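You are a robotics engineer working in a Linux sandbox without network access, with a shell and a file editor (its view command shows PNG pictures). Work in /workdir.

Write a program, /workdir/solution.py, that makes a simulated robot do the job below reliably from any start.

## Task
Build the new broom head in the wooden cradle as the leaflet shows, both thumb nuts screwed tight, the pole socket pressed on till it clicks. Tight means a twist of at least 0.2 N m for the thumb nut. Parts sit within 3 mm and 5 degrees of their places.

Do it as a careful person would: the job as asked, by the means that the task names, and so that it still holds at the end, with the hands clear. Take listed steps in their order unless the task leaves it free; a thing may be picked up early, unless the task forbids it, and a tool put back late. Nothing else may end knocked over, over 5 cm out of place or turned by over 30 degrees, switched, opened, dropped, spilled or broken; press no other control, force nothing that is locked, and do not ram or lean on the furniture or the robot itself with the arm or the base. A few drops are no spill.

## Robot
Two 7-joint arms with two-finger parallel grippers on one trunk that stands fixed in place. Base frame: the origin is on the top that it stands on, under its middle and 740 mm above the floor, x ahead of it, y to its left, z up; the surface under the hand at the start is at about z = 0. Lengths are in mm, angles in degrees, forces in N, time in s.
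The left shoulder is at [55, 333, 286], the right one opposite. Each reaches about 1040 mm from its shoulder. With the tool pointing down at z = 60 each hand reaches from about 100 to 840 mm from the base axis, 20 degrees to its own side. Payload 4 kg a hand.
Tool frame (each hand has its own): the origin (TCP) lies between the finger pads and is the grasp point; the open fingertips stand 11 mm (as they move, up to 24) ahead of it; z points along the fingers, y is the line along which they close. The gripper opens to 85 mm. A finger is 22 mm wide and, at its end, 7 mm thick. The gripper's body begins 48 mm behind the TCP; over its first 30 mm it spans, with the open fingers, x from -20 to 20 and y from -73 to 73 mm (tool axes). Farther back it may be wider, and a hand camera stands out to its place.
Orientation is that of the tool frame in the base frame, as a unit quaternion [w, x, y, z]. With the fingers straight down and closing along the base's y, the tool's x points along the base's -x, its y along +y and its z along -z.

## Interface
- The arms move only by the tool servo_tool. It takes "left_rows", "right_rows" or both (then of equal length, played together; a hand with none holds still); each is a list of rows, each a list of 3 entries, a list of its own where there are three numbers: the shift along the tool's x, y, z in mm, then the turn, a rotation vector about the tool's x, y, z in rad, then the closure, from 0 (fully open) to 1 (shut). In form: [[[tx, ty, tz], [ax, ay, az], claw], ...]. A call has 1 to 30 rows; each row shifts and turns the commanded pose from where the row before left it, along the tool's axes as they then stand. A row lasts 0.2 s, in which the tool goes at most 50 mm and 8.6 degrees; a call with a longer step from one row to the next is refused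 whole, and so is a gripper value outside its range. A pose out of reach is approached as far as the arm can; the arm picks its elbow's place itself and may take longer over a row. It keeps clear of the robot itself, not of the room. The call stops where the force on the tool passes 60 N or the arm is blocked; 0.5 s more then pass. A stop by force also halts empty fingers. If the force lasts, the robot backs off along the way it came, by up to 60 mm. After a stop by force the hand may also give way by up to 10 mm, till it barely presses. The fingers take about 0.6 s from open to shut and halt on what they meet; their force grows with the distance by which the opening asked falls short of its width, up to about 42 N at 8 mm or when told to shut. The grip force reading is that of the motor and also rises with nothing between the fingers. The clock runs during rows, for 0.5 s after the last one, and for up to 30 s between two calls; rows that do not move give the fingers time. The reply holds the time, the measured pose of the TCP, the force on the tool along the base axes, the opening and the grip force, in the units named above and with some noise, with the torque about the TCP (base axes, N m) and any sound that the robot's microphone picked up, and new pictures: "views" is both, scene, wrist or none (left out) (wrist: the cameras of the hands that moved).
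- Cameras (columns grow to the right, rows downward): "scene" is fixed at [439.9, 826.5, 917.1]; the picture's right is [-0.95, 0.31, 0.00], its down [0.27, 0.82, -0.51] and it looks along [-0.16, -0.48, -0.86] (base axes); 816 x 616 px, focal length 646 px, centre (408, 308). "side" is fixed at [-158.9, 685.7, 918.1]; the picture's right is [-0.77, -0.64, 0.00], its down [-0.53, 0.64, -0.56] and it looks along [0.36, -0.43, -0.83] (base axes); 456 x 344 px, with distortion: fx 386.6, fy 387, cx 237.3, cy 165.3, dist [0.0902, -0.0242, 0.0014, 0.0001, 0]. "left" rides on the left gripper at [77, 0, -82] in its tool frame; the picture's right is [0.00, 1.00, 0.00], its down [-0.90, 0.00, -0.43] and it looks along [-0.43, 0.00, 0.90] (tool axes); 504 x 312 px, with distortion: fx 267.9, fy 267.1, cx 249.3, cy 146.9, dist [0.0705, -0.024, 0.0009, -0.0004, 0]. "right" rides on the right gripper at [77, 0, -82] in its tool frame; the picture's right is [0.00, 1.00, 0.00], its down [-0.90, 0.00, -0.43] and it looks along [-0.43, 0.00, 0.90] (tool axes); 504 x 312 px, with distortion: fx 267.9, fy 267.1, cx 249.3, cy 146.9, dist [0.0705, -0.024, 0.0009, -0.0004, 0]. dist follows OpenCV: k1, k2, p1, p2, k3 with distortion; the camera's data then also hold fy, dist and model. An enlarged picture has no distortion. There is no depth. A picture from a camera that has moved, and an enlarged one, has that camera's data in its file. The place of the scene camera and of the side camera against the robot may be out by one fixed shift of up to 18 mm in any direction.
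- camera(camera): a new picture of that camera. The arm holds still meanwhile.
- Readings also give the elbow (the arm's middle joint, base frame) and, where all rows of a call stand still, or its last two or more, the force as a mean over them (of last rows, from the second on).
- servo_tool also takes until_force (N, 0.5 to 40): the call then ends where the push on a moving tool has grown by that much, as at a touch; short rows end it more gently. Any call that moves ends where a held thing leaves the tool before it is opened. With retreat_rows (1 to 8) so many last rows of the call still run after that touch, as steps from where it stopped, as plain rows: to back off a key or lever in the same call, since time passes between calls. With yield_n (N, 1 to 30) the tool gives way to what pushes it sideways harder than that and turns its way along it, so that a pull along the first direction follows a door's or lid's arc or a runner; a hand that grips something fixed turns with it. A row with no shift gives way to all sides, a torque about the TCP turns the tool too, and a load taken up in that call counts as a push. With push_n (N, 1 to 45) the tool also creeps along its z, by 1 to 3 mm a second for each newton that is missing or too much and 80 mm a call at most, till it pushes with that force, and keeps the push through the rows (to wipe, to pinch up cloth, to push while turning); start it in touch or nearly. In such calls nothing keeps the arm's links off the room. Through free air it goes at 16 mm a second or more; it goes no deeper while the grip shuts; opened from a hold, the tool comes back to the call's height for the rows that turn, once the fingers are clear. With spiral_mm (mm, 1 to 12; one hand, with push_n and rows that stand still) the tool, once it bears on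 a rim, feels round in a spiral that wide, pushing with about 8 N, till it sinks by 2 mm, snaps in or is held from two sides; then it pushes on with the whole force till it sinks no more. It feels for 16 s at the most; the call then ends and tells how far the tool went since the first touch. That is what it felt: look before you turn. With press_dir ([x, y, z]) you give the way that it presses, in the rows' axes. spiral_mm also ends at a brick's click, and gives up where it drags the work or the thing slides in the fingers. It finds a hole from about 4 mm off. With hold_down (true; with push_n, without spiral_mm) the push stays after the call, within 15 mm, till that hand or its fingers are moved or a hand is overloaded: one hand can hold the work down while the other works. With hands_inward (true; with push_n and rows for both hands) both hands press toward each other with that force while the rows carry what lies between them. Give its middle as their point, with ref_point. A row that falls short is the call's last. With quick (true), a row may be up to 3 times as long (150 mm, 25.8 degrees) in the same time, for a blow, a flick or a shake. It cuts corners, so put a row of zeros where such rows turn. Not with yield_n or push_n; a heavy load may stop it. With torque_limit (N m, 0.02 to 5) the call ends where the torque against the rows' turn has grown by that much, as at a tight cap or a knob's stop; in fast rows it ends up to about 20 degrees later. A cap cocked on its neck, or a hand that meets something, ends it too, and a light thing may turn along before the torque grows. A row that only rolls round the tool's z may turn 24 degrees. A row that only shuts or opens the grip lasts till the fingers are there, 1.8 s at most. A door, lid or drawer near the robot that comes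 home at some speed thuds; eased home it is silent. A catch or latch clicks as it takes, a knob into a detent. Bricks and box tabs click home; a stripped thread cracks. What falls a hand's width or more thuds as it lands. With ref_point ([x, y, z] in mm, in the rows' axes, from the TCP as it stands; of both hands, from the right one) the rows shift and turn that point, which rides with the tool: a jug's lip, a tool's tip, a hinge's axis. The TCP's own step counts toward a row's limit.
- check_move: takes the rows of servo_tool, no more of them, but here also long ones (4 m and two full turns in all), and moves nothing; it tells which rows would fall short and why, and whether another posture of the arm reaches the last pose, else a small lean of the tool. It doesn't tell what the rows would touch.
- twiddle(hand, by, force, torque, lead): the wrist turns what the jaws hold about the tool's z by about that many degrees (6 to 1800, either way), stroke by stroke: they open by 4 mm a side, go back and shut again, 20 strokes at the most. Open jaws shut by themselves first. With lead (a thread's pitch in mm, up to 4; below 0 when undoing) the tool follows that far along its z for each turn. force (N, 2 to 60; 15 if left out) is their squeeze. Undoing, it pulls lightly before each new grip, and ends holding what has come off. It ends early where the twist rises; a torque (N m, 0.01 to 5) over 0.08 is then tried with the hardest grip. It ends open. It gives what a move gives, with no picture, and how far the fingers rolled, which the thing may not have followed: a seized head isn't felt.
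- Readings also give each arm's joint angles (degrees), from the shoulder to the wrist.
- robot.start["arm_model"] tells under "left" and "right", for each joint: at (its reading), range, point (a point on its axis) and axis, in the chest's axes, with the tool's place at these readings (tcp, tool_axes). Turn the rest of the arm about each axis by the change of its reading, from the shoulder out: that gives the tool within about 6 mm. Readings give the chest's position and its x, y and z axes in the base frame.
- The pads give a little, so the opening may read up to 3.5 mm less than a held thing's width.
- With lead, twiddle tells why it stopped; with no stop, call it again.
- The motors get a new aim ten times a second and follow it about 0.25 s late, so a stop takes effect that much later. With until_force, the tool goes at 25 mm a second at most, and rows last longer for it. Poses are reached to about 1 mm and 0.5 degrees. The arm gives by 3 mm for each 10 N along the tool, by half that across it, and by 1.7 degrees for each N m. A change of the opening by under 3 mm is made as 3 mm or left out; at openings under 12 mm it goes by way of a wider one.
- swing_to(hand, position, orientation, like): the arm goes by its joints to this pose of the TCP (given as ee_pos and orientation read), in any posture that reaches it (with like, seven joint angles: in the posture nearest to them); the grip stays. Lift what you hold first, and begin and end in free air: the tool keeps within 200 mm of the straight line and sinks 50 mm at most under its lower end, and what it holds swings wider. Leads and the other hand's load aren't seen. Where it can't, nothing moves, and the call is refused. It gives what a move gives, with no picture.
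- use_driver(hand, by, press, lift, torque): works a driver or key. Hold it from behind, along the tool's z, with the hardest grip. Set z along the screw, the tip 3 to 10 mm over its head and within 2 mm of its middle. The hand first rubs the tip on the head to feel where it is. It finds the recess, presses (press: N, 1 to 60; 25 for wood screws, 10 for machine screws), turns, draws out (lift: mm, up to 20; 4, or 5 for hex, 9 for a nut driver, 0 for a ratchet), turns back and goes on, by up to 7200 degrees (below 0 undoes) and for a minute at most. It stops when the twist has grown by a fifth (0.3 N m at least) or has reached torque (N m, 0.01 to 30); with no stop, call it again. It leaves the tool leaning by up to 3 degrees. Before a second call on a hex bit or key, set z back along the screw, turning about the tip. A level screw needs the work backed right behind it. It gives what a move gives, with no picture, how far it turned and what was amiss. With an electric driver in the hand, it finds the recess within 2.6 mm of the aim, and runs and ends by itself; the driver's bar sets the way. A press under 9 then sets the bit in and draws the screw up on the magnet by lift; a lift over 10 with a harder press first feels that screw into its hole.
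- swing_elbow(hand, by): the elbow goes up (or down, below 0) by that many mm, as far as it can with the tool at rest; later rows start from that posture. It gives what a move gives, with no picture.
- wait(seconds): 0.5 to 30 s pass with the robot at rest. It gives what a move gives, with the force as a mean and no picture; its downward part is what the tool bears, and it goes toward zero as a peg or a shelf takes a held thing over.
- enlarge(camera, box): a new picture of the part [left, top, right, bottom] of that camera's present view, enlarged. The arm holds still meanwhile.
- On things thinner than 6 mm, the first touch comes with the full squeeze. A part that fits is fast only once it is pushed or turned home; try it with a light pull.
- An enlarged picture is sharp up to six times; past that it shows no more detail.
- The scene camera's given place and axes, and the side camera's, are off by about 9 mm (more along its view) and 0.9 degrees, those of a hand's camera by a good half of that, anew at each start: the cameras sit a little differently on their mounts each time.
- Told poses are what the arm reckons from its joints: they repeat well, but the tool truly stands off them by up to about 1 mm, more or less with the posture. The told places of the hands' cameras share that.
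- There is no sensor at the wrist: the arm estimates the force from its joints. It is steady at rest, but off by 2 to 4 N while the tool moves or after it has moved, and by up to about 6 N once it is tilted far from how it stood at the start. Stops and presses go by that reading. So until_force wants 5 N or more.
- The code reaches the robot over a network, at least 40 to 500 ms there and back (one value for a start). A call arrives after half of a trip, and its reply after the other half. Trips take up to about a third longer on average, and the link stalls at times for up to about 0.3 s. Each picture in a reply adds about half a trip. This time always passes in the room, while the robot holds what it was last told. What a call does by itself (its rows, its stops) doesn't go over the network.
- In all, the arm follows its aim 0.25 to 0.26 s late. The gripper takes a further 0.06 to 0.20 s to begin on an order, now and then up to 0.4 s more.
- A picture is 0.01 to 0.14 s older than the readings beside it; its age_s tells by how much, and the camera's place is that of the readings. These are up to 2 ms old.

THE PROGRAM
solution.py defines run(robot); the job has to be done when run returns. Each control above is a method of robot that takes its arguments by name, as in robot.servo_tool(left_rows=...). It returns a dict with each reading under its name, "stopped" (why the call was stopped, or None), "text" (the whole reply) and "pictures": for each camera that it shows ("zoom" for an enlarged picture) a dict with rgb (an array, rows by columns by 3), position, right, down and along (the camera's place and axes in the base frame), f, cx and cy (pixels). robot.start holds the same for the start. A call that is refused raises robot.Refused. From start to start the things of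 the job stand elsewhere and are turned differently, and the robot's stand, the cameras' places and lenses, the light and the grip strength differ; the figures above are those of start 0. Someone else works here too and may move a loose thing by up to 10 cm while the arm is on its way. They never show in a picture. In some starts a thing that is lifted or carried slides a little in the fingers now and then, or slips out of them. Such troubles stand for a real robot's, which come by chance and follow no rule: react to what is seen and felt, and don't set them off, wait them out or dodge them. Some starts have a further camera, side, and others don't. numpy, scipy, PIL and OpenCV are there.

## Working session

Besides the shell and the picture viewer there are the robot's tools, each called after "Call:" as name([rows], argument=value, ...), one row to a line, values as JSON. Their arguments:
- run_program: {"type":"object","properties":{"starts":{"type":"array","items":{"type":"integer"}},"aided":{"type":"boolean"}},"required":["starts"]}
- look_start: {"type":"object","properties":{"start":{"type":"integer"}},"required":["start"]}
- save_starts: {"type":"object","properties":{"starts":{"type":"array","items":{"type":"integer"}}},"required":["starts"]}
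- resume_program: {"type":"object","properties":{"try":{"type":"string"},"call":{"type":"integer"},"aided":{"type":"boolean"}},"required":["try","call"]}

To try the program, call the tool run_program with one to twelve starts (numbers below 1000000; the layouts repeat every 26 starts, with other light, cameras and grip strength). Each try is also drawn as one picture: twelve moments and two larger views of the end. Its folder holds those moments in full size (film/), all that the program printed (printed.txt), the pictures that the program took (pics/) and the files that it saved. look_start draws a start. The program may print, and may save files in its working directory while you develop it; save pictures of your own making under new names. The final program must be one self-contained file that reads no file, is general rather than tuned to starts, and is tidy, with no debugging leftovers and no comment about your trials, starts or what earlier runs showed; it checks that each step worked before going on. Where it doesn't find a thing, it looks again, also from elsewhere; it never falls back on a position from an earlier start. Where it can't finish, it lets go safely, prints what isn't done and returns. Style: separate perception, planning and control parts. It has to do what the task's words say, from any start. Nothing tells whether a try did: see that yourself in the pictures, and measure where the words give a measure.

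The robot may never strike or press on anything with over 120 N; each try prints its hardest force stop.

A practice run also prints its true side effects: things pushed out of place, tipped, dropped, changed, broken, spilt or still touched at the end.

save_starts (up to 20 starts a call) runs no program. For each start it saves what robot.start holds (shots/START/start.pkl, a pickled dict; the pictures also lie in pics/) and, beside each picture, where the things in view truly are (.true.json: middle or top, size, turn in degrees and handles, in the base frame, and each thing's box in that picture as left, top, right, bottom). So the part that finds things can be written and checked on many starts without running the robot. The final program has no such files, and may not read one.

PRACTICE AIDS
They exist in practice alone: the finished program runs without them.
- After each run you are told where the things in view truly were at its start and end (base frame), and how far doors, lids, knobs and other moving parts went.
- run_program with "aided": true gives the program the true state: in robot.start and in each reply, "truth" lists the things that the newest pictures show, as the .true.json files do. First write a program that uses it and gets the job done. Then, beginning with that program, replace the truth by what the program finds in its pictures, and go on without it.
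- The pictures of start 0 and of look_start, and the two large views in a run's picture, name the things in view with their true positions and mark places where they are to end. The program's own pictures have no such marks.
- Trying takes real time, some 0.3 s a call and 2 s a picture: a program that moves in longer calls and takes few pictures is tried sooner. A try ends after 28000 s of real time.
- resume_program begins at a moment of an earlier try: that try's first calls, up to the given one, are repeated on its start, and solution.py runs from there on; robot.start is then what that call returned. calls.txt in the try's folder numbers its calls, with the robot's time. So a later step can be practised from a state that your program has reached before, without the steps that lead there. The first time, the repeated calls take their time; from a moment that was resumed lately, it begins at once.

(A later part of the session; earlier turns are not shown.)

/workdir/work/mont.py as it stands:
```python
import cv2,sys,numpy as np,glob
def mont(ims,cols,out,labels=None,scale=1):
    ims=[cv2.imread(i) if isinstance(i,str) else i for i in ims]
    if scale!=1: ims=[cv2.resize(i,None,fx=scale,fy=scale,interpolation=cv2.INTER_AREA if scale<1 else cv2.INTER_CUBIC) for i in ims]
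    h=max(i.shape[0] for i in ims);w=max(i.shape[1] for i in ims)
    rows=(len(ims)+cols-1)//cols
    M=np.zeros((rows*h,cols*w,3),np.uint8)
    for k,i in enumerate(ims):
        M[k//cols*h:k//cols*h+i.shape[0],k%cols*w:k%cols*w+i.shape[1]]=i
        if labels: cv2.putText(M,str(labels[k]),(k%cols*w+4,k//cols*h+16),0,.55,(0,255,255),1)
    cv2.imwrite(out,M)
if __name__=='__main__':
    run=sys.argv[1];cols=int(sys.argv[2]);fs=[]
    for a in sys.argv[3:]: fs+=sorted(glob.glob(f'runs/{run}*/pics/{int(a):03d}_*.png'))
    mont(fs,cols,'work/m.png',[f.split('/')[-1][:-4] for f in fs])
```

```bash
cd /workdir && cat src/30_planning.py src/40_control.py
```

```text
# ======================================================================================
# Planning
# ======================================================================================

WRIST_BALLS = np.array([(0, 0, -65, 23), (0, 25, -70, 24), (0, -25, -70, 24), (0, 0, -112, 41),
                        (0, 0, -155, 43), (0, 0, -200, 43), (0, 0, -250, 45), (0, 0, -305, 52),
                        (48, 0, -108, 20), (73, 0, -100, 23), (92, 0, -100, 23), (-40, 0, -103, 22),
                        (60, 24, -162, 31), (60, -24, -162, 31)], float)
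MAST_BALLS = np.r_[[(0, 0, 25, 52), (45, 0, 100, 38), (-200, 0, 860, 80)],
                   np.linspace((-10, 0, 90, 42), (-200, 0, 820, 36), 18)]
JOINT_MARGINS = np.array([6, 6, 6, 2.5, 10, 5, 22])
PARKED = np.array([0, -25, 0, 75, 0, 60, 0], float)


def hand_balls(width):
    """Balls (x, y, z, radius) round a hand with this opening, in the tool frame; the four tips come first."""
    half, tip = width / 2, fingertip(width)
    balls = [(x, side * (half + 3.5), tip - 4.5, 4.5) for x in (-7, 7) for side in (-1, 1)]
    for side in (-1, 1):
        balls += [(0, side * (half + 5), tip - 19, 11), (0, side * (half + 9), tip - 36, 14),
                  (0, side * (half + 14), tip - 54, 17), (0, side * (49 + width * 0.07), -70, 19)]
    return np.r_[balls, WRIST_BALLS]


def carry_balls(poses, balls):
    """The balls as they lie for each of the poses."""
    centres = np.einsum("nij,kj->nki", poses[:, :3, :3], balls[:, :3]) + poses[:, None, :3, 3]
    return np.concatenate([centres, np.broadcast_to(balls[:, 3:], centres.shape[:2] + (1,))], -1)


def gap_between(balls, others):
    apart = np.linalg.norm(balls[..., :, None, :3] - others[..., None, :, :3], axis=-1)
    return (apart - balls[..., :, None, 3] - others[..., None, :, 3]).min(-1)


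def angle_about(axis, start, end):
    start, end = (v - (v @ axis)[..., None] * axis for v in (start, end))
    return np.arctan2(np.cross(start, end) @ axis, (start * end).sum(-1))


class Chain:
    """The kinematics of one arm."""

    def __init__(self, start, hand):
        model = start["arm_model"][hand]
        chest = pose_of(np.array(start["chest axes"]).T, start["chest position"])
        self.home = np.array(model["at"])
        self.limits = np.array(model["range"])
        self.points = carry(chest, model["point"])
        self.axes = unit(np.array(model["axis"]) @ chest[:3, :3].T)
        self.tool = chest @ pose_of(Rotation.from_matrix(np.array(model["tool_axes"]).T).as_matrix(), model["tcp"])
        self.shoulder = np.r_[self.points[0, :2], self.points[1, 2]]
        self.column = np.array([(*self.shoulder[:2], z, 48) for z in (25, 70, 115, 160, 205, 245)]
                               + [(*self.points[1], 56)])
        self.upper = np.c_[np.linspace(self.points[1], self.points[3], 9)[1:], [50] * 7 + [57]]
        self.lower = np.c_[np.linspace(self.points[3], self.points[5], 7)[1:-1], [50, 48, 46, 44, 44]]

    def _spin(self, joint, angles):
        return Rotation.from_rotvec(angles[:, None] * self.axes[joint]).as_matrix()

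    def _links(self, joints):
        angles = np.radians(np.atleast_2d(joints) - self.home)
        links = [np.tile(np.eye(4), (len(angles), 1, 1))]
        for joint, point in enumerate(self.points):
            step = links[0].copy()
            step[:, :3, :3] = self._spin(joint, angles[:, joint])
            step[:, :3, 3] = point - step[:, :3, :3] @ point
            links.append(links[-1] @ step)
        return links[1:]

    def place(self, joints):
        """Tool poses, upper arm balls and forearm balls for rows of joint angles."""
        links = self._links(joints)
        return links[6] @ self.tool, carry_balls(links[2], self.upper), carry_balls(links[3], self.lower)

    def _two_turns(self, joint, start, end, sign):
        """The turns of a joint and the next one that take one vector to the other."""
        outer, inner = self.axes[joint], self.axes[joint + 1]
        along_outer, along_inner = end @ outer, start @ inner
        across = sign * np.sqrt((start * start).sum(-1) - along_outer ** 2 - along_inner ** 2)
        between = (along_outer[:, None] * outer + along_inner[:, None] * inner
                   + across[:, None] * np.cross(outer, inner))
        return angle_about(outer, between, end), angle_about(inner, start, between)

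    def solve(self, pose):
        """Joint angles for a tool pose, one row for each posture; NaN where a posture cannot reach it."""
        third, bend, lean, flip = np.array(list(itertools.product(range(-120, 121, 10), *[(-1, 1)] * 3))).T
        whole = pose @ inverse(self.tool)
        elbow, hinge = self.points[3], self.axes[3]
        reach = np.tile(carry(whole, self.points[5]) - self.shoulder, (len(third), 1))
        angles = np.zeros((len(third), 7))
        angles[:, 2] = np.radians(third - self.home[2])
        twist = self._spin(2, angles[:, 2])
        forearm = self.points[5] - elbow
        back = (self.shoulder - self.points[2]) @ twist + self.points[2] - elbow
        along = forearm @ hinge, back @ hinge
        radii = np.sqrt(forearm @ forearm - along[0] ** 2), np.sqrt((back * back).sum(1) - along[1] ** 2)
        span = (reach * reach).sum(1) - (along[0] - along[1]) ** 2
        with np.errstate(invalid="ignore"):
            opening = np.arccos((radii[0] ** 2 + radii[1] ** 2 - span) / (2 * radii[0] * radii[1]))
            angles[:, 3] = angle_about(hinge, forearm, back) + bend * opening
            wrist = self._spin(3, np.nan_to_num(angles[:, 3])) @ forearm + elbow - self.points[2]
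            wrist = np.einsum("nij,nj->ni", twist, wrist) + self.points[2] - self.shoulder
            angles[:, 0], angles[:, 1] = self._two_turns(0, wrist, reach, lean)
            rest = whole[:3, :3]
            for joint in range(4):
                rest = self._spin(joint, -np.nan_to_num(angles[:, joint])) @ rest
            roll = np.tile(self.axes[6], (len(third), 1))
            angles[:, 4], angles[:, 5] = self._two_turns(4, roll, rest @ self.axes[6], flip)
            for joint in (4, 5):
                rest = self._spin(joint, -np.nan_to_num(angles[:, joint])) @ rest
            angles[:, 6] = angle_about(self.axes[6], self.axes[5], rest @ self.axes[5])
            joints = (np.degrees(angles) + self.home + 180) % 360 - 180
            inside = (joints > self.limits[:, 0] + JOINT_MARGINS) & (joints < self.limits[:, 1] - JOINT_MARGINS)
        joints[~inside.all(1)] = np.nan
        return joints


class Planner:
    """Finds postures and ways that keep an arm and its load clear of the room and the robot."""

    WANTED_GAP = 25.0

    def __init__(self, start, world):
        self.world = world
        self.chains = {hand: Chain(start, hand) for hand in HANDS}
        self.random = np.random.default_rng(0)

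    def body(self, hand, joints):
        """All the balls of an arm in one posture."""
        tool, upper, lower = self.chains[hand].place(joints)
        return np.r_[self.chains[hand].column, upper[0], lower[0], carry_balls(tool, hand_balls(85))[0]]

    def surroundings(self, hand, other_joints, without=()):
        """What an arm has to keep clear of: balls of the robot, and things."""
        return np.r_[MAST_BALLS, self.body(other_hand(hand), other_joints)], self.world.besides(*without)

    def _room_gap(self, balls, surroundings):
        robot, things = surroundings
        centres, radii = balls[..., :3], balls[..., 3]
        room = self.world
        gap = np.minimum.reduce([room.back - centres[..., 0], room.left - centres[..., 1],
                                 centres[..., 1] - room.right]) - radii
        gap = np.minimum(gap, gap_between(balls, robot) - 8)
        for thing in things:
            local = carry(inverse(thing.pose), centres)
            near = (np.maximum(thing.shape.low - local, local - thing.shape.high).max(-1) - radii
                    < 2 * self.WANTED_GAP)
            gap[near] = np.minimum(gap[near], thing.shape.distance(local[near]) - radii[near])
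        return gap

    def _hand_gap(self, hand, tools, balls, surroundings, landing):
        """The gap round the hand; when it lands, the fingers may come close to the top."""
        placed = carry_balls(tools, balls)
        height = placed[..., 2] - placed[..., 3] - self.world.floor
        if landing:
            height[:, balls[:, 2] > -45] = np.inf
        gap = np.minimum(self._room_gap(placed, surroundings), height)
        return np.minimum(gap, gap_between(placed, self.chains[hand].column)).min(1)

    def _arm_gap(self, hand, joints, balls, surroundings):
        tools, upper, lower = self.chains[hand].place(joints)
        links = np.concatenate([upper[:, 1:], lower], 1)
        gap = np.minimum(self._room_gap(links, surroundings), links[..., 2] - links[..., 3] - self.world.floor)
        return np.minimum(gap.min(1), gap_between(carry_balls(tools, balls), upper).min(1)), tools

    def gap(self, hand, joints, balls, surroundings):
        """The least gap round the arm for each row of joint angles."""
        gap, tools = self._arm_gap(hand, joints, balls, surroundings)
        return np.minimum(gap, self._hand_gap(hand, tools, balls, surroundings, False))

    def postures(self, hand, poses, balls, surroundings, least_gap=2.0):
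        """Costs and joint angles, at the first pose, of the postures that can go through all the poses."""
        nothing = np.zeros(0), np.zeros((0, 7))
        hand_gap = self._hand_gap(hand, np.array(poses), balls, surroundings, True).min()
        if hand_gap < least_gap:
            return nothing
        joints = np.array([self.chains[hand].solve(pose) for pose in poses])
        joints = joints[:, np.isfinite(joints).all((0, 2))]
        joints = joints[:, np.ptp(joints, axis=0).max(1) < 60] if joints.size else joints
        if not joints.size:
            return nothing
        gap = self._arm_gap(hand, joints.reshape(-1, 7), balls, surroundings)[0].reshape(len(poses), -1).min(0)
        size = np.abs(joints).max(0)
        cost = (size[:, 2] / 60) ** 2 + (size[:, 4] / 100) ** 2 + (np.maximum(size[:, 6] - 110, 0) / 30) ** 2
        cost += (np.maximum(25 - np.abs(joints[..., 5]).min(0), 0) / 10) ** 2
        cost += (np.maximum(size[:, 3] - 136, 0) / 5) ** 2 + (np.maximum(35 - joints[..., 3].min(0), 0) / 15) ** 2
        cost += sum(6 * np.maximum(1 - each / self.WANTED_GAP, 0) ** 2 for each in (gap, hand_gap))
        return cost[gap > least_gap], joints[0, gap > least_gap]

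    def way(self, hand, start, goal, balls, surroundings):
        """Joint waypoints from start to goal whose straight joint paths are free, or None."""
        def gaps(joints):
            return self.gap(hand, joints, balls, surroundings)

        end_gaps = gaps(np.array([start, goal]))

        def free(first, last):
            joints = np.linspace(first, last, int(np.abs(last - first).max() / 2.5) + 2)
            needed = np.full(len(joints), self.WANTED_GAP * 0.8)
            for end, end_gap in zip((start, goal), end_gaps):
                needed = np.minimum(needed, end_gap - 1.5 + 0.3 * np.abs(joints - end).max(1))
            return (gaps(joints) >= needed).all()

        nodes = np.array([start, goal]) if free(start, goal) else None
        if nodes is not None:
            return self._split(hand, start, goal)
        limits = self.chains[hand].limits
        spread = self.random.uniform(5, 45, (600, 1)) * self.random.normal(size=(600, 7))
        blend = np.clip(self.random.uniform(-0.3, 1.3, (600, 1)), 0, 1)
        nodes = np.clip(start + (goal - start) * blend + spread, limits[:, 0] + 8, limits[:, 1] - 8)
        nodes = np.r_[[start, goal], nodes[gaps(nodes) > self.WANTED_GAP][:150]]
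        length = np.linalg.norm((nodes[:, None] - nodes) * [1, 1.3, 1, 1, 0.6, 0.6, 0.4], axis=-1) + 25
        length[0, 1] = length[1, 0] = 0
        checked = set()
        for _ in range(300):
            before = dijkstra(length, indices=0, return_predecessors=True)[1]
            if before[1] < 0:
                break
            route = [1]
            while route[0] != 0:
                route.insert(0, before[route[0]])
            for a, b in zip(route, route[1:]):
                if (a, b) not in checked and not free(nodes[a], nodes[b]):
                    length[a, b] = length[b, a] = 0
                    break
                checked.add((a, b))
            else:
                return [joints for a, b in zip(route, route[1:]) for joints in self._split(hand, nodes[a], nodes[b])]
        return None

    def _split(self, hand, first, last):
        """Halves a joint path until the tool keeps near the straight line in each piece, as a swing demands."""
        path = self.chains[hand].place(np.linspace(first, last, 11))[0][:, :3, 3]
        bulge = np.linalg.norm(path - np.linspace(path[0], path[-1], 11), axis=1).max()
        if bulge < 130 and path[:, 2].min() > min(path[0, 2], path[-1, 2]) - 30:
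            return [last]
        middle = (first + last) / 2
        return self._split(hand, first, middle) + self._split(hand, middle, last)


def other_hand(hand):
    return HANDS[1 - HANDS.index(hand)]


# ======================================================================================
# Control
# ======================================================================================

class Arm:
    """Moves one arm and keeps track of its commanded pose."""

    def __init__(self, robot, readings, hand):
        self.robot, self.readings, self.hand = robot, readings, hand
        self.aim = self.measured
        self.closure = 0.0

    @property
    def measured(self):
        rotation = Rotation.from_quat(np.roll(self.readings[self.hand + "_orientation"], -1))
        return pose_of(rotation.as_matrix(), self.readings[self.hand + "_ee_pos"])

    @property
    def joints(self):
        return np.array(self.readings[self.hand + "_joint angles"])

    @property
    def width(self):
        return self.readings[self.hand + "_gripper_width"]

    def _call(self, control, **arguments):
        reply = getattr(self.robot, control)(**arguments)
        self.readings.update(reply)
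        if reply["stopped"]:
            self.aim = self.measured
        return reply

    def swing(self, pose, joints):
        quaternion = np.roll(Rotation.from_matrix(pose[:3, :3]).as_quat(), 1)
        reply = self._call("swing_to", hand=self.hand, position=pose[:3, 3].tolist(),
                           orientation=quaternion.tolist(), like=joints.tolist())
        if not reply["stopped"]:
            self.aim = pose
        return reply

    def move(self, pose, speed=100.0, rest=0, **options):
        """Goes straight to a pose, at a speed in mm/s."""
        distance, angle = difference(self.aim, pose)
        count = int(max(1, np.ceil(distance / (speed * 0.2)), np.ceil(angle / 6)))
        step = step_of(inverse(self.aim) @ pose) / count
        spin = Rotation.from_rotvec(step[3:])
        rows = [[(spin ** -i).apply(step[:3]).tolist(), step[3:].tolist(), self.closure] for i in range(count)]
        rows += [[[0, 0, 0], [0, 0, 0], self.closure]] * rest
        for first in range(0, len(rows), 30):
            reply = self._call("servo_tool", **{self.hand + "_rows": rows[first:first + 30]}, **options)
            if reply["stopped"]:
                return reply
        self.aim = self.measured if "push_n" in options else pose
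        return reply

    def grip(self, width):
        self.closure = float(np.clip(1 - width / 85, 0, 1))
        return self.move(self.aim)

    def picture(self, box=None):
        if box is None:
            return self.robot.camera(camera=self.hand)["pictures"][self.hand]
        return self.robot.enlarge(camera=self.hand, box=box)["pictures"]["zoom"]


class Rig:
    """Both arms, moved along planned ways."""

    def __init__(self, robot, world):
        self.robot = robot
        readings = dict(robot.start)
        self.arms = {hand: Arm(robot, readings, hand) for hand in HANDS}
        self.planner = Planner(robot.start, world)
        self.loads = {hand: np.zeros((0, 4)) for hand in HANDS}

    def balls(self, hand):
        return np.r_[hand_balls(self.arms[hand].width), self.loads[hand]]

    def surroundings(self, hand, without=()):
        return self.planner.surroundings(hand, self.arms[other_hand(hand)].joints, without)

    def travel(self, hand, goals):
        """Swings to the first goal (tool pose, joint angles) that there is a way to, and returns its index."""
        arm, chain = self.arms[hand], self.planner.chains[hand]
        for index, (pose, joints) in enumerate(goals[:8]):
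            for _ in range(6):
                way = self.planner.way(hand, arm.joints, joints, self.balls(hand), self.surroundings(hand))
                if way is None:
                    break
                try:
                    for waypoint in way:
                        last = waypoint is way[-1]
                        reply = arm.swing(pose if last else chain.place(waypoint)[0][0], waypoint)
                        if reply["stopped"]:
                            raise Trouble(f"the {hand} arm was stopped on its way: {reply['stopped']}")
                        if not last and np.abs(arm.joints - waypoint).max() > 12:
                            break
                    else:
                        return index
                except self.robot.Refused:
                    break
        raise NoWay(f"no way was found for the {hand} arm")

    def ranked(self, hand, poses):
        """The best posture for each of the poses that can be reached, the easiest first."""
        balls, surroundings, goals = self.balls(hand), self.surroundings(hand), []
        for pose in poses:
            cost, joints = self.planner.postures(hand, [pose], balls, surroundings, least_gap=12)
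            if len(cost):
                cost = cost + np.abs(joints - self.arms[hand].joints).max(1) / 90
                goals.append((cost.min(), pose, joints[cost.argmin()]))
        return [goal[1:] for goal in sorted(goals, key=lambda goal: goal[0])]

    def park(self, hand):
        if np.abs(self.arms[hand].joints - PARKED)[:6].max() > 25:
            self.travel(hand, [(self.planner.chains[hand].place(PARKED)[0][0], PARKED)])


def camera_pose(eye, target, heading):
    """The tool pose that looks from eye at target, with the top of the picture toward a heading."""
    along = unit(np.subtract(target, eye))
    right = unit(np.cross(along, turn("z", heading)[:3, 0]))
    return pose_of(np.c_[right, np.cross(along, right), along], eye) @ inverse(CAMERA_MOUNT)
```

```bash
cd /workdir && cat src/50_scout.py work/dev.py work/pv.py work/ms.py work/exp_close.py work/dimfit.py
```

```text
# ======================================================================================
# Looking round
# ======================================================================================

COUNTS = {"leaflet": 1, "carton": 1, "cradle": 1, "frame": 1, "cover": 1, "strip": 1, "block": 4, "socket": 1,
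          "nut": 2}
DOWN = turn("x", 180)


class Scout:
    """Takes the hand cameras round the table and keeps the world up to date."""

    def __init__(self, rig, world):
        self.rig, self.world = rig, world
        self.cameras = {hand: Camera() for hand in HANDS}
        self.overviews = [self._view(hand, rig.robot.start["pictures"][hand]) for hand in HANDS]

    def _view(self, hand, picture):
        arm, other = self.rig.arms[hand], self.rig.arms[other_hand(hand)]
        robot = np.r_[MAST_BALLS, self.rig.planner.body(hand, arm.joints)[:15],
                      self.rig.planner.body(other.hand, other.joints)] * (1, 1, 1, 0.9)
        if arm.measured[2, 3] > 265:
            self.cameras[hand].learn_cast(picture["rgb"])
        return View(picture, self.cameras[hand], arm.measured, arm.width, robot)

    def view(self, hand):
        return self._view(hand, self.rig.arms[hand].picture())

    def zoom(self, hand, whole, thing, margin):
        """An enlarged view of a thing that shows in the whole view just taken."""
        box = whole.box_round(carry(thing.pose, thing.shape.corners), margin)
        if box[2] - box[0] > 0.8 * whole.size[0]:
            return whole
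        return View(self.rig.arms[hand].picture(box), whole.camera, whole.tool, self.rig.arms[hand].width, whole.robot)

    def overlook(self, hand, stations):
        """Takes a picture from each station (eye, target) that the hand can get to; y counts to its own side."""
        side = (1, 1 if hand == "left" else -1, 1)
        views = []
        self.rig.park(other_hand(hand))
        for eye, target in stations:
            poses = [camera_pose(np.multiply(eye, side), np.multiply(target, side), heading)
                     for heading in (0, 25, -25, 155, 180, 205)]
            try:
                self.rig.travel(hand, self.rig.ranked(hand, poses))
            except NoWay:
                continue
            views.append(self.view(hand))
        back, left, right = table_extent(self.overviews + views)
        self.world.back = max(self.world.back, back - 25)
        self.world.left, self.world.right = max(self.world.left, left - 80), min(self.world.right, right + 80)
        return views

    def take_stock(self, kinds):
        for kind in kinds:
            missing = COUNTS[kind] - len(self.world.all(kind))
            if missing:
                self.world.things += identify(kind, self.overviews, self.world.bounds, self.world.things, missing)
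        return all(len(self.world.all(kind)) == COUNTS[kind] for kind in kinds if kind != "carton")

    def calibrate(self, hand):
        """Turns the hand over the empty cradle to learn how its camera sits."""
        cradle, chain = self.world.all("cradle")[0], self.rig.planner.chains[hand]
        self.rig.park(other_hand(hand))
        bearing = np.degrees(np.arctan2(*(cradle.middle - chain.shoulder)[1::-1]))
        views = []
        for heading, along, height in [(-135, 0, 250), (-45, 0, 160), (45, 0, 250), (135, 0, 160),
                                       (90, 80, 200), (-90, -80, 200)]:
            x, y, _ = carry(cradle.pose, (along, 0, 0))
            poses = [shift(x, y, height + extra) @ turn("z", bearing + heading) @ DOWN for extra in (0, 50, 100, 200)]
            for pose in poses:
                goals = self.rig.ranked(hand, [pose])
                if goals:
                    self.rig.travel(hand, goals)
                    views.append(self.view(hand))
                    break
        support = calibrate(views, cradle, self.world.besides(cradle))
        print(hand, 'calib', support, step_of(self.cameras[hand].correction) * [1, 1, 1, 57, 57, 57], cradle.pose[:3, 3], len(views))
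        return views

    def survey(self):
        """Finds all the things on the table and calibrates both cameras."""
        for hand in HANDS:
            self.overviews += self.overlook(hand, [((340, 130, 520), (450, 100, 0)), ((340, 230, 520), (370, 490, 0)),
                                                   ((400, 230, 500), (200, 260, 0))])
        self.take_stock(list(COUNTS))
        self.world.floor = 0.0
        for hand in HANDS[::-1]:
            self.overviews += self.calibrate(hand)
        self.world.things = self.world.all("cradle")
        self.take_stock(list(COUNTS))


# ---- dev wrapper
import pickle, time
np.set_printoptions(precision=1, suppress=True, linewidth=200)
LOG = []; VERBOSE = globals().get('VERBOSE', 1)
class Rec:
    def __init__(s, r):
        s.r = r; s.start = r.start; s.Refused = r.Refused; LOG.append(('start', {}, r.start)); s.t0 = time.time(); s.n = 0
    def __getattr__(s, n):
        def f(**k):
            try: o = getattr(s.r, n)(**k)
            except s.Refused as e:
                print('   REFUSED', n, {a: np.round(b, 2) for a, b in k.items() if a in ('position', 'like')}, e); raise
            LOG.append((n, k, o)); s.n += 1
            if 'clock' in o and VERBOSE:
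                h = k.get('hand', 'left' if 'left_rows' in k else 'right')
                extra = [l for l in o['text'].split('\n') if not l.startswith(('left', 'right', 'clock', 'chest', 'stops so', 'stopped'))]
                q = np.array(o[h + '_joint angles'])
                print(f"   [{s.n}] {o['clock']:.0f}s/{time.time()-s.t0:.0f} {n[:5]} {h[0]}", o[h + '_ee_pos'], 'w', o[h + '_gripper_width'], q.round().astype(int).tolist(), 'dq %.0f' % np.abs(q - k['like']).max() if 'like' in k else 'F%s' % o[h + '_ft_force'],
                      {a: b for a, b in k.items() if a in ('until_force', 'push_n', 'spiral_mm')} or '', (o['stopped'] or '')[:70], *extra)
            return o
        return f
_run = run
def run(robot):
    try: _run(Rec(robot))
    finally: pickle.dump(LOG, open('log.pkl', 'wb'))
import sys,pickle,glob,time,json
sys.path.insert(0,'/workdir/work')
from lib import *
import lib
from mont import mont
np.set_printoptions(precision=2,suppress=True,linewidth=170)
KIND={'slotted frame':'frame','bristle block':'block','squeegee strip':'strip','head cover':'cover','thumb nut':'nut','pole socket':'socket','bristle holder':'block holder','strip holder':'strip holder','leaflet':'leaflet','refill carton':'carton'}
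def load(run):
    L=pickle.load(open(glob.glob(f'/workdir/runs/{run}/log.pkl')[0],'rb'));st=L[0][2]
    world=World(st);pl=Planner(st,world);cams={h:Camera() for h in HANDS};R=dict(st);views=[];truth={}
    for i,(n,k,o) in enumerate(L):
        R.update(o)
        for t in o.get('truth',[]): truth.setdefault((t['name'],tuple(t['centre'])),t)
        for c,p in o.get('pictures',{}).items():
            h=k['camera'] if c=='zoom' else c
            if h not in HANDS: continue
            tool=pose_of(Rotation.from_quat(np.roll(R[h+'_orientation'],-1)).as_matrix(),R[h+'_ee_pos'])
            if c!='zoom': cams[h].learn_cast(p['rgb'])
            oh=other_hand(h)
            v=View(p,cams[h],tool,R[h+'_gripper_width'],np.r_[MAST_BALLS,pl.body(h,R[h+'_joint angles'])[:15],pl.body(oh,R[oh+'_joint angles'])]*[1,1,1,.9]);v.i=i;v.hand=h;v.rgb=p['rgb'];v.zoom=c=='zoom';v.w=R[h+'_gripper_width'];views.append(v)
    return L,views,[t for t in truth.values() if t['name'] in KIND]
def draw(v,things,sc=1,gain=1.2,gamma=1,mask=False):
    im=255*(v.rgb[...,::-1]/255.*gain).clip(0,1)**gamma
    if mask: im[...,2]=np.where(v.mask()>.5,im[...,2],im[...,2]*.5+90)
    im=cv2.resize(im.astype(np.uint8),None,fx=sc,fy=sc,interpolation=cv2.INTER_CUBIC)
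    for t in things:
        e=Edges(v,t,[o for o in things if o is not t],0)
        if not len(e.points): continue
        off,w=e.nearest(np.zeros(len(e.points)),1.)
        for a,b in zip(e.pixels,w): 
            x,y=int(a[0]*sc),int(a[1]*sc);im[y:y+1+(sc>1),x:x+1+(sc>1)]=(0,255,255) if b>.4 else(0,0,255)
    return im
def yaw(T,kind=''): 
    a=T[:3,2] if kind=='socket' else T[:3,0]
    return np.degrees(np.arctan2(a[1],a[0]))
import sys,glob
sys.path.insert(0,'/workdir/work')
from mont import mont
import cv2
# ms.py cols scale glob...
fs=[]
for g in sys.argv[3:]: fs+=sorted(glob.glob('/workdir/runs/'+g))
ims=[cv2.imread(f) for f in fs]; ims=[cv2.resize(i,(504,312)) if i.shape[0]!=312 else i for i in ims]
mont(ims,int(sys.argv[1]),'/workdir/work/m.png',[f.split('/')[-3][9:]+':'+f.split('/')[-1][:-4] for f in fs],float(sys.argv[2]))
VERBOSE = 0
def run(robot):
    world = World(robot.start); rig = Rig(robot, world); sc = Scout(rig, world); sc.survey()
    print([(t.kind, t.middle[:2].round().tolist(), round(t.score, 2)) for t in world.things])
    for hand, kinds in (('left', ['strip', 'block']), ('right', ['frame', 'cover', 'nut', 'socket'])):
        rig.park(other_hand(hand))
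        for kind in kinds:
            t = world.all(kind)[0]; h0 = np.degrees(np.arctan2(*(t.pose[:2, 2] if kind == 'socket' else t.pose[:2, 0])[::-1]))
            for h, lean, D in [(0, 25, 250), (90, 50, 250), (180, 50, 250), (270, 35, 220)]:
                poses = []
                for dh in (0, 20, -20):
                    eye = t.middle + D * (turn('z', h0 + h + dh) @ turn('y', lean))[:3, 2]
                    poses += [camera_pose(eye, t.middle, h0 + h + dh + r) for r in (0, 45, -45, 90, -90, 180)]
                try: rig.travel(hand, rig.ranked(hand, poses))
                except NoWay: print('no way', kind, h); continue
                v = sc.view(hand); sc.zoom(hand, v, t, 12)
"""dev: joint fit of part dimensions, poses, camera mounts"""
from u import *
from scipy.spatial.transform import Rotation as Rot
def rv(w): return Rot.from_rotvec(w).as_matrix()
def T(R=np.eye(3),t=(0,0,0)):
    M=np.eye(4);M[:3,:3]=R;M[:3,3]=t;return M
def Tz(x,y,z,yaw): return T(rv([0,0,np.radians(yaw)]),(x,y,z))
def B(x0,x1,y0,y1,z0,z1): return [[min(x0,x1),min(y0,y1),z0],[max(x0,x1),max(y0,y1),z1]]
def frame(d):
    b=[]
    for s in(1,-1):
        b+=[B(-d['L'],d['L'],s*d['y2'],s*d['W'],0,d['T']),B(-d['L'],d['L'],s*d['y0'],s*d['y1'],0,d['T']),B(s*d['x0'],s*d['L'],-d['W'],d['W'],0,d['T']),B(-d['x1'],d['x1'],s*d['y0'],s*d['W'],0,d['T'])]
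        b+=[B(t*d['x2'],t*d['L'],s*d['y0'],s*d['W'],0,d['T']) for t in(1,-1)]
    return b,[(s*d['sx'],0,d['T'],d['sh'],d['sr'],d['sr']) for s in(1,-1)],[]
def cradle(d):
    b=[B(-d['BL'],d['BL'],-d['BW'],d['BW'],0,d['BT'])]
    for s in(1,-1):
        b+=[B(s*d['x0'],s*d['x2'],-d['W'],d['W'],1,d['zf']),B(s*d['x1'],s*d['x2'],-d['W'],d['W'],1,d['zt'])]+[B(s*d['x0'],s*d['x2'],t*d['w'],t*d['W'],1,d['zt']) for t in(1,-1)]
    return b,[],[]
def block(d):
    return [B(-d['L'],d['L'],-d['W'],d['W'],d['z1'],d['z2']),B(-d['tl'],d['tl'],-d['tw'],d['tw'],d['z2']-1,d['z3']),B(-d['bl'],d['bl'],-d['bw'],d['bw'],d['z0'],d['z1']+1)],[],[]
def holder(d): return [B(-d['L'],d['L'],-d['W'],d['W'],0,d['H'])],[],[]
def cover(d): return [B(-d['L'],d['L'],-d['W'],d['W'],0,d['H'])],[(0,0,d['H'],d['zb'],d['rb'],d['rb']),(0,0,d['zb'],d['zs'],d['rs'],d['rs'])],[(s*d['hx'],0,d['H'],d['hr'],1) for s in(1,-1)]
def nut(d): return [],[(0,0,d['z0'],d['H'],d['r'],d['r'])],[(0,0,d['H'],d['hr'],1)]
def socket(d): return [],[(0,0,0,d['H'],d['r0'],d['r1'])],[(0,0,0,d['h0'],-1),(0,0,d['H'],d['h1'],1)]
def inside(P,b): return ((P[:,None]>b[None,:,0])&(P[:,None]<b[None,:,1])).all(-1).any(1)
def blocked(P,eye,b,c):
    d=eye-P; d/=np.linalg.norm(d,axis=1)[:,None]; d[np.abs(d)<1e-9]=1e-9; hit=np.zeros(len(P),bool)
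    if len(b):
        t0=(b[None,:,0]+.02-P[:,None])/d[:,None];t1=(b[None,:,1]-.02-P[:,None])/d[:,None]
        hit|=(np.minimum(t0,t1).max(-1).clip(0.3)<np.maximum(t0,t1).min(-1)).any(1)
    for x,y,z0,z1,r0,r1 in c:
        ts=np.r_[np.arange(.6,6,.6),np.arange(6,200,2.)]
        Q=P[:,None]+ts[None,:,None]*d[:,None]; f=(Q[...,2]-z0)/(z1-z0)
        hit|=((f>.001)&(f<.999)&(np.hypot(Q[...,0]-x,Q[...,1]-y)<r0+(r1-r0)*f-.1)).any(1)
    return hit
def samples(fn,d,eye,ref,step=3):
    "points, tangents for dims d; layout is taken from ref dims"
    b,c,r=fn(d);b=np.array(b,float).reshape(-1,2,3);b0=np.array(fn(ref)[0],float).reshape(-1,2,3);P=[];D=[];N=[]
    for bb,b00 in zip(b,b0):
        for a in range(3):
            n=int((b00[1,a]-b00[0,a])/step)
            if n<1: continue
            o=[k for k in range(3) if k!=a]
            for i in(0,1):
                for j in(0,1):
                    w=np.zeros((n,3));w[:,a]=(np.arange(n)+.5)/n;w[:,o[0]]=i;w[:,o[1]]=j
                    P.append(bb[0]*(1-w)+bb[1]*w);D.append(np.tile(np.eye(3)[a],(n,1)));N.append(np.full(n,a))
    def ring(x,y,z,rad,k):
        t=np.arange(20)*np.pi/10+.05;P.append(np.c_[x+rad*np.cos(t),y+rad*np.sin(t),np.full(20,z)]);D.append(np.c_[-np.sin(t),np.cos(t),0*t]);N.append(np.full(20,k))
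    for x,y,z0,z1,r0,r1 in c:
        ring(x,y,z0,r0,-1);ring(x,y,z1,r1,-1)
        e=eye[:2]-(x,y);q=(r0+(r1-r0)*(eye[2]-z0)/(z1-z0))/np.linalg.norm(e);f=np.linspace(.1,.9,8)
        for s in(1,-1):
            t=np.arctan2(e[1],e[0])+s*np.arccos(np.clip(q,-1,1));rad=r0+(r1-r0)*f
            P.append(np.c_[x+rad*np.cos(t),y+rad*np.sin(t),z0+(z1-z0)*f]);dd=P[-1][-1]-P[-1][0];D.append(np.tile(dd/np.linalg.norm(dd),(8,1)));N.append(np.full(8,-1))
    for x,y,z,rad,s in r: ring(x,y,z,rad,-1)
    P,D,N=map(np.concatenate,(P,D,N))
    return P,D,N,b,c
def keep(P,N,b):
    ok=np.ones(len(P),bool)
    for a in range(3):
        m=N==a
        if not m.any(): continue
        o=[k for k in range(3) if k!=a];cnt=0
        for i in(-1,1):
            for j in(-1,1):
                e=np.zeros(3);e[o]=i*.1,j*.1;cnt=cnt+inside(P[m]+e,b)
        ok[m]=cnt%2==1
    _,u=np.unique(np.round(P/1.5),axis=0,return_index=True);m=np.zeros(len(P),bool);m[u]=1
    return ok&(m|(N<0))
FING=np.array([B(-13,13,s*41,s*62,-60,14) for s in(1,-1)],float)
MOUNT=T(np.array([[0,1,0],[-.9026,0,-.4305],[-.4305,0,.9026]]).T,(77,0,-82))
class V:
    def __init__(s,p,cam):
        s.p=p;s.cam=cam;s.T0=T(Rot.from_matrix(np.c_[p['right'],p['down'],p['along']]).as_matrix(),p['position']);s.e=np.zeros(6);s.img=cv2.GaussianBlur(p['rgb'].astype(np.float32),(0,0),.6)
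        s.kind=cam+('z' if 'dist' not in p else '')
    def T(s,S): c=S[s.cam]; return T(np.eye(3),s.e[:3])@s.T0@T(rv(c[3:]+s.e[3:]),c[:3])
    def px(s,S,X):
        M=s.T(S);k=S[s.kind+'k'];q=dict(s.p,position=M[:3,3],right=M[:3,0],down=M[:3,1],along=M[:3,2]);u=proj(q,X)
        c=np.array([q['cx'],q['cy']]);w=(u-c)/q['f'];return c+(u-c)*(1+k[0]+k[1]*(w*w).sum(-1,keepdims=True))
def search(v,uv,t,R):
    n=np.c_[-t[:,1],t[:,0]];s=np.arange(-R-1,R+1.01,.5)
    Q=uv[:,None,None]+s[None,:,None,None]*n[:,None,None]+np.array([-1,0,1])[None,None,:,None]*t[:,None,None]-.5
    I=cv2.remap(v.img,Q[...,0].reshape(len(uv),-1).astype(np.float32),Q[...,1].reshape(len(uv),-1).astype(np.float32),cv2.INTER_CUBIC).reshape(len(uv),len(s),3,3).mean(2)
    g=np.linalg.norm(I[:,2:]-I[:,:-2],axis=-1);s=s[1:-1]
    pk=(g[:,1:-1]>g[:,:-2])&(g[:,1:-1]>=g[:,2:])&(g[:,1:-1]>3)
    sc=np.where(pk,np.sqrt(g[:,1:-1])*np.exp(-.5*(s[1:-1]/(R*.6))**2),0);k=sc.argmax(1)+1;i=np.arange(len(uv))
    a,b,c=g[i,k-1],g[i,k],g[i,k+1];off=s[k]+.25*(a-c)/np.minimum(a-2*b+c,-1e-6)
    return uv+off[:,None]*n,n,sc.max(1)>0,b
def solve(views,objs,dims,fixed,S,ranges,freek=True,pe=.3,verbose=True):
    """objs: list of dict(kind,fn,T,dof,views,hand)"""
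    for R in ranges:
        ref={k:dict(d) for k,d in dims.items()};obs=[]
        W=lambda o,v:(o['T'] if 'rel' not in o else o['rel'](v,S)@o['T'])
        for vi,v in enumerate(views):
            C=v.T(S)
            for oi,o in enumerate(objs):
                if 'views' in o and vi not in o['views']: continue
                Tm=W(o,v);eye=(np.linalg.inv(Tm)@C)[:3,3];P,D,N,b,c=samples(o['fn'],dims[o['kind']],eye,ref[o['kind']]);X=P@Tm[:3,:3].T+Tm[:3,3]
                z=(X-C[:3,3])@C[:3,2];uv=v.px(S,X);H,Wd=v.img.shape[:2]
                ok=keep(P,N,b)&(z>30)&(uv>5).all(1)&(uv<(Wd-5,H-5)).all(1)&(np.linalg.norm(X-C[:3,3],axis=1)<z*1.6)
                for o2 in objs:
                    if not ok.any() or('views' in o2 and vi not in o2['views']): continue
                    I=np.linalg.inv(W(o2,v));b2,c2,_=o2['fn'](dims[o2['kind']]);ok[ok]&=~blocked(X[ok]@I[:3,:3].T+I[:3,3],(I@C)[:3,3],np.array(b2,float).reshape(-1,2,3),c2)
                if v.cam!='scene' and ok.any(): I=np.linalg.inv(C@np.linalg.inv(MOUNT));ok[ok]&=~blocked(X[ok]@I[:3,:3].T+I[:3,3],MOUNT[:3,3],FING,[])
                if ok.sum()<10: continue
                t=v.px(S,X[ok]+D[ok]@Tm[:3,:3].T)-uv[ok];t/=np.linalg.norm(t,axis=1)[:,None]
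                q,n,f,g=search(v,uv[ok],t,R*(1.5 if v.p['f']>400 and R>2 else 1));idx=np.where(ok)[0][f]
                if len(idx)>5: obs.append([vi,oi,eye,idx,q[f],n[f],np.minimum(g[f]/15,1),P[idx]])
        par=[('c',k,i,(5 if i<3 else .01)*(2 if k=='scene' else 1)) for k in S if not k.endswith('k') for i in range(6)]+[('c',k,i,.01 if freek else 1e-7) for k in S if k.endswith('k') for i in range(2)]
        par+=[('v',vi,i,pe if i<3 else .0005) for vi in range(len(views)) for i in range(6)]+[('o',oi,i,1e3) for oi,o in enumerate(objs) for i in o['dof']]+[('d',k,n,2) for k in dims for n in dims[k] if (k,n) not in fixed and k not in fixed]
        def res(ob,Tm=None,P=None):
            v=views[ob[0]];Tm=W(objs[ob[1]],v);P=ob[7] if P is None else P;return((v.px(S,P@Tm[:3,:3].T+Tm[:3,3])-ob[4])*ob[5]).sum(1)
        def add(p,x):
            if p[0]=='c':S[p[1]][p[2]]+=x
            if p[0]=='v':views[p[1]].e[p[2]]+=x
            if p[0]=='d':dims[p[1]][p[2]]+=x
            if p[0]=='o':
                o=objs[p[1]];e=np.eye(3)[p[2]%3]*x
                if p[2]<3:o['T'][:3,3]+=e
                else:o['T'][:3,:3]=rv(e)@o['T'][:3,:3]
        r0=[res(ob) for ob in obs];ofs=np.cumsum([0]+[len(r) for r in r0]);J=np.zeros((ofs[-1],len(par)),np.float32)
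        for j,p in enumerate(par):
            add(p,1e-4)
            for m,ob in enumerate(obs):
                v=views[ob[0]];o=objs[ob[1]]
                if (p[0]=='c' and p[1] in(v.cam,v.kind+'k'))or(p[0]=='v' and p[1]==ob[0])or(p[0]=='o' and p[1]==ob[1]): J[ofs[m]:ofs[m+1],j]=(res(ob)-r0[m])/1e-4
                if p[0]=='d' and p[1]==o['kind']: J[ofs[m]:ofs[m+1],j]=(res(ob,P=samples(o['fn'],dims[o['kind']],ob[2],ref[o['kind']])[0][ob[3]])-r0[m])/1e-4
            add(p,-1e-4)
        r=np.concatenate(r0);w0=np.concatenate([ob[6] for ob in obs]);x=np.zeros(len(par));sg=np.array([p[3] for p in par],float)
        if R>3: sg[[p[0]=='d' for p in par]]=.02
        cur=np.array([S[p[1]][p[2]] if p[0]=='c' else views[p[1]].e[p[2]] if p[0]=='v' else 0 for p in par])
        for it in range(4):
            e=r+J@x;w=w0/(1+(e/(R*.3))**2)**2/.8**2;A=(J.T*w).astype(float)@J+np.diag(sg**-2.);x=np.linalg.solve(A,-(J.T*w)@r-cur/sg**2)
        for p,d in zip(par,x):add(p,d)
        if verbose: print(R,len(r),'med',np.median(np.abs(e)).round(3),'step',np.abs(x).max().round(2))
    return obs
def draw(v,vi,obs,objs,S,sc=2):
    im=cv2.resize(np.clip(v.p['rgb'][...,::-1]*1.3,0,255).astype(np.uint8),None,fx=sc,fy=sc,interpolation=cv2.INTER_CUBIC)
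    for ob in obs:
        if ob[0]!=vi: continue
        o=objs[ob[1]];Tm=(o['T'] if 'rel' not in o else o['rel'](v,S)@o['T']);uv=v.px(S,ob[7]@Tm[:3,:3].T+Tm[:3,3]);e=np.abs(((uv-ob[4])*ob[5]).sum(1))
        for a,b in zip(uv,e): cv2.circle(im,(int(a[0]*sc),int(a[1]*sc)),1,(0,255,0) if b<.6 else(0,0,255),-1)
    return im
def views_of(L):
    out=[]
    for i,(n,k,o) in enumerate(L):
        for c,p in o.get('pictures',{}).items():
            cam=k['camera'] if c=='zoom' else c
            v=V(p,cam);v.i=i;out.append(v)
    return out
def newS(cams): 
    S={}
    for c in cams: S[c]=np.zeros(6);S[c+'k']=np.zeros(2);S[c+'zk']=np.zeros(2)
    return S
DIMS=dict(frame=dict(L=114,W=28,T=10,x0=86.7,x1=11.5,x2=81,y0=2.7,y1=10.3,y2=22.9,sx=102,sh=49,sr=3),
 cradle=dict(BL=150,BW=44,BT=8,x0=99,x1=115.5,x2=128,W=38,w=29,zf=72,zt=80),
 block=dict(L=37,W=7.5,z1=71,z2=75,z3=88,tl=18,tw=4.5,bl=33,bw=5.5,z0=30),strip=dict(L=88,W=4,z1=71,z2=75,z3=88,tl=15,tw=4,bl=85,bw=1.5,z0=24),
 bh=dict(L=100,W=50,H=36),sh=dict(L=100,W=25,H=30),cover=dict(L=114,W=28,H=27,zb=29,rb=15,zs=45,rs=6,hx=102,hr=3.6),nut=dict(z0=3,H=16,r=13,hr=3))
```

View /workdir/start0/pics/000_scene.png

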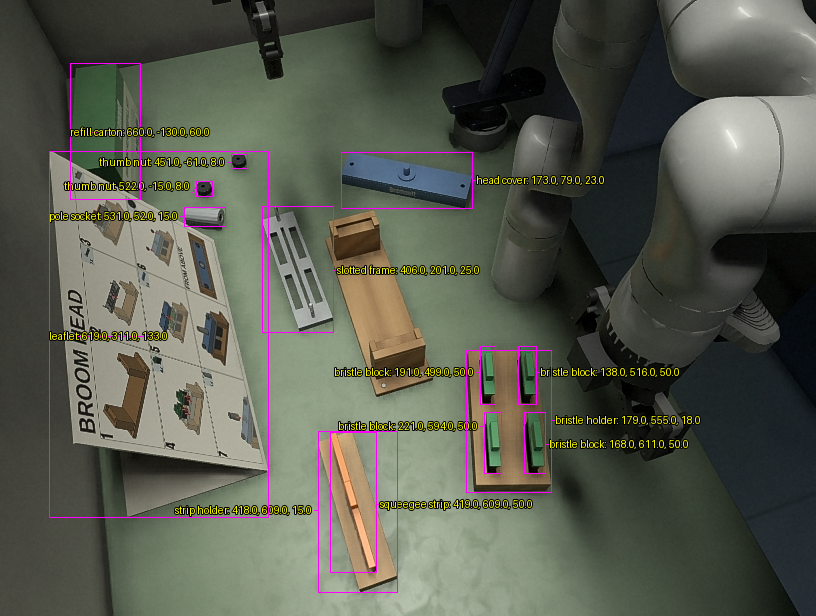

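```bash
cd /workdir && ls runs/ && ls runs/010_start4/pics | tr '\n' ' ' && python3 work/ms.py 4 0.9 '010_start4/pics/*zoom*.png'
```

```text
002_start0
003_start0
004_start0
005_start0
006_start0
007_start0
008_start0
008_start1
009_start12
009_start13
009_start16
009_start17
009_start19
009_start2
009_start3
009_start4
009_start5
009_start8
010_start12
010_start3
010_start4
000_left.json 000_left.png 000_right.json 000_right.png 000_scene.json 000_scene.png 000_side.json 000_side.png 007_left.json 007_left.png 009_left.json 009_left.png 011_left.json 011_left.png 016_right.json 016_right.png 018_right.json 018_right.png 020_right.json 020_right.png 024_right.json 024_right.png 027_right.json 027_right.png 030_right.json 030_right.png 033_right.json 033_right.png 035_right.json 035_right.png 038_right.json 038_right.png 045_left.json 045_left.png 047_left.json 047_left.png 050_left.json 050_left.png 053_left.json 053_left.png 055_left.json 055_left.png 058_left.json 058_left.png 061_left.json 061_left.png 062_zoom.json 062_zoom.png 064_left.json 064_left.png 065_zoom.json 065_zoom.png 068_left.json 068_left.png 069_zoom.json 069_zoom.png 071_left.json 071_left.png 072_zoom.json 072_zoom.png 074_left.json 074_left.png 075_zoom.json 075_zoom.png 078_left.json 078_left.png 079_zoom.json 079_zoom.png 082_left.json 082_left.png 083_zoom.json 083_zoom.png 086_left.json 086_left.png 087_zoom.json 087_zoom.png 093_right.json 093_right.png 095_right.json 095_right.png 096_zoom.json 096_zoom.png 098_right.json 098_right.png 101_right.json 101_right.png 102_zoom.json 102_zoom.png 104_right.json 104_right.png 105_zoom.json 105_zoom.png 107_right.json 107_right.png 110_right.json 110_right.png 112_right.json 112_right.png 113_zoom.json 113_zoom.png 117_right.json 117_right.png 118_zoom.json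 118_zoom.png 120_right.json 120_right.png 121_zoom.json 121_zoom.png 125_right.json 125_right.png 126_zoom.json 126_zoom.png 128_right.json 128_right.png 129_zoom.json 129_zoom.png 131_right.json 131_right.png 132_zoom.json 132_zoom.png 135_right.json 135_right.png 136_zoom.json 136_zoom.png 139_right.json 139_right.png 140_zoom.json 140_zoom.png 
```

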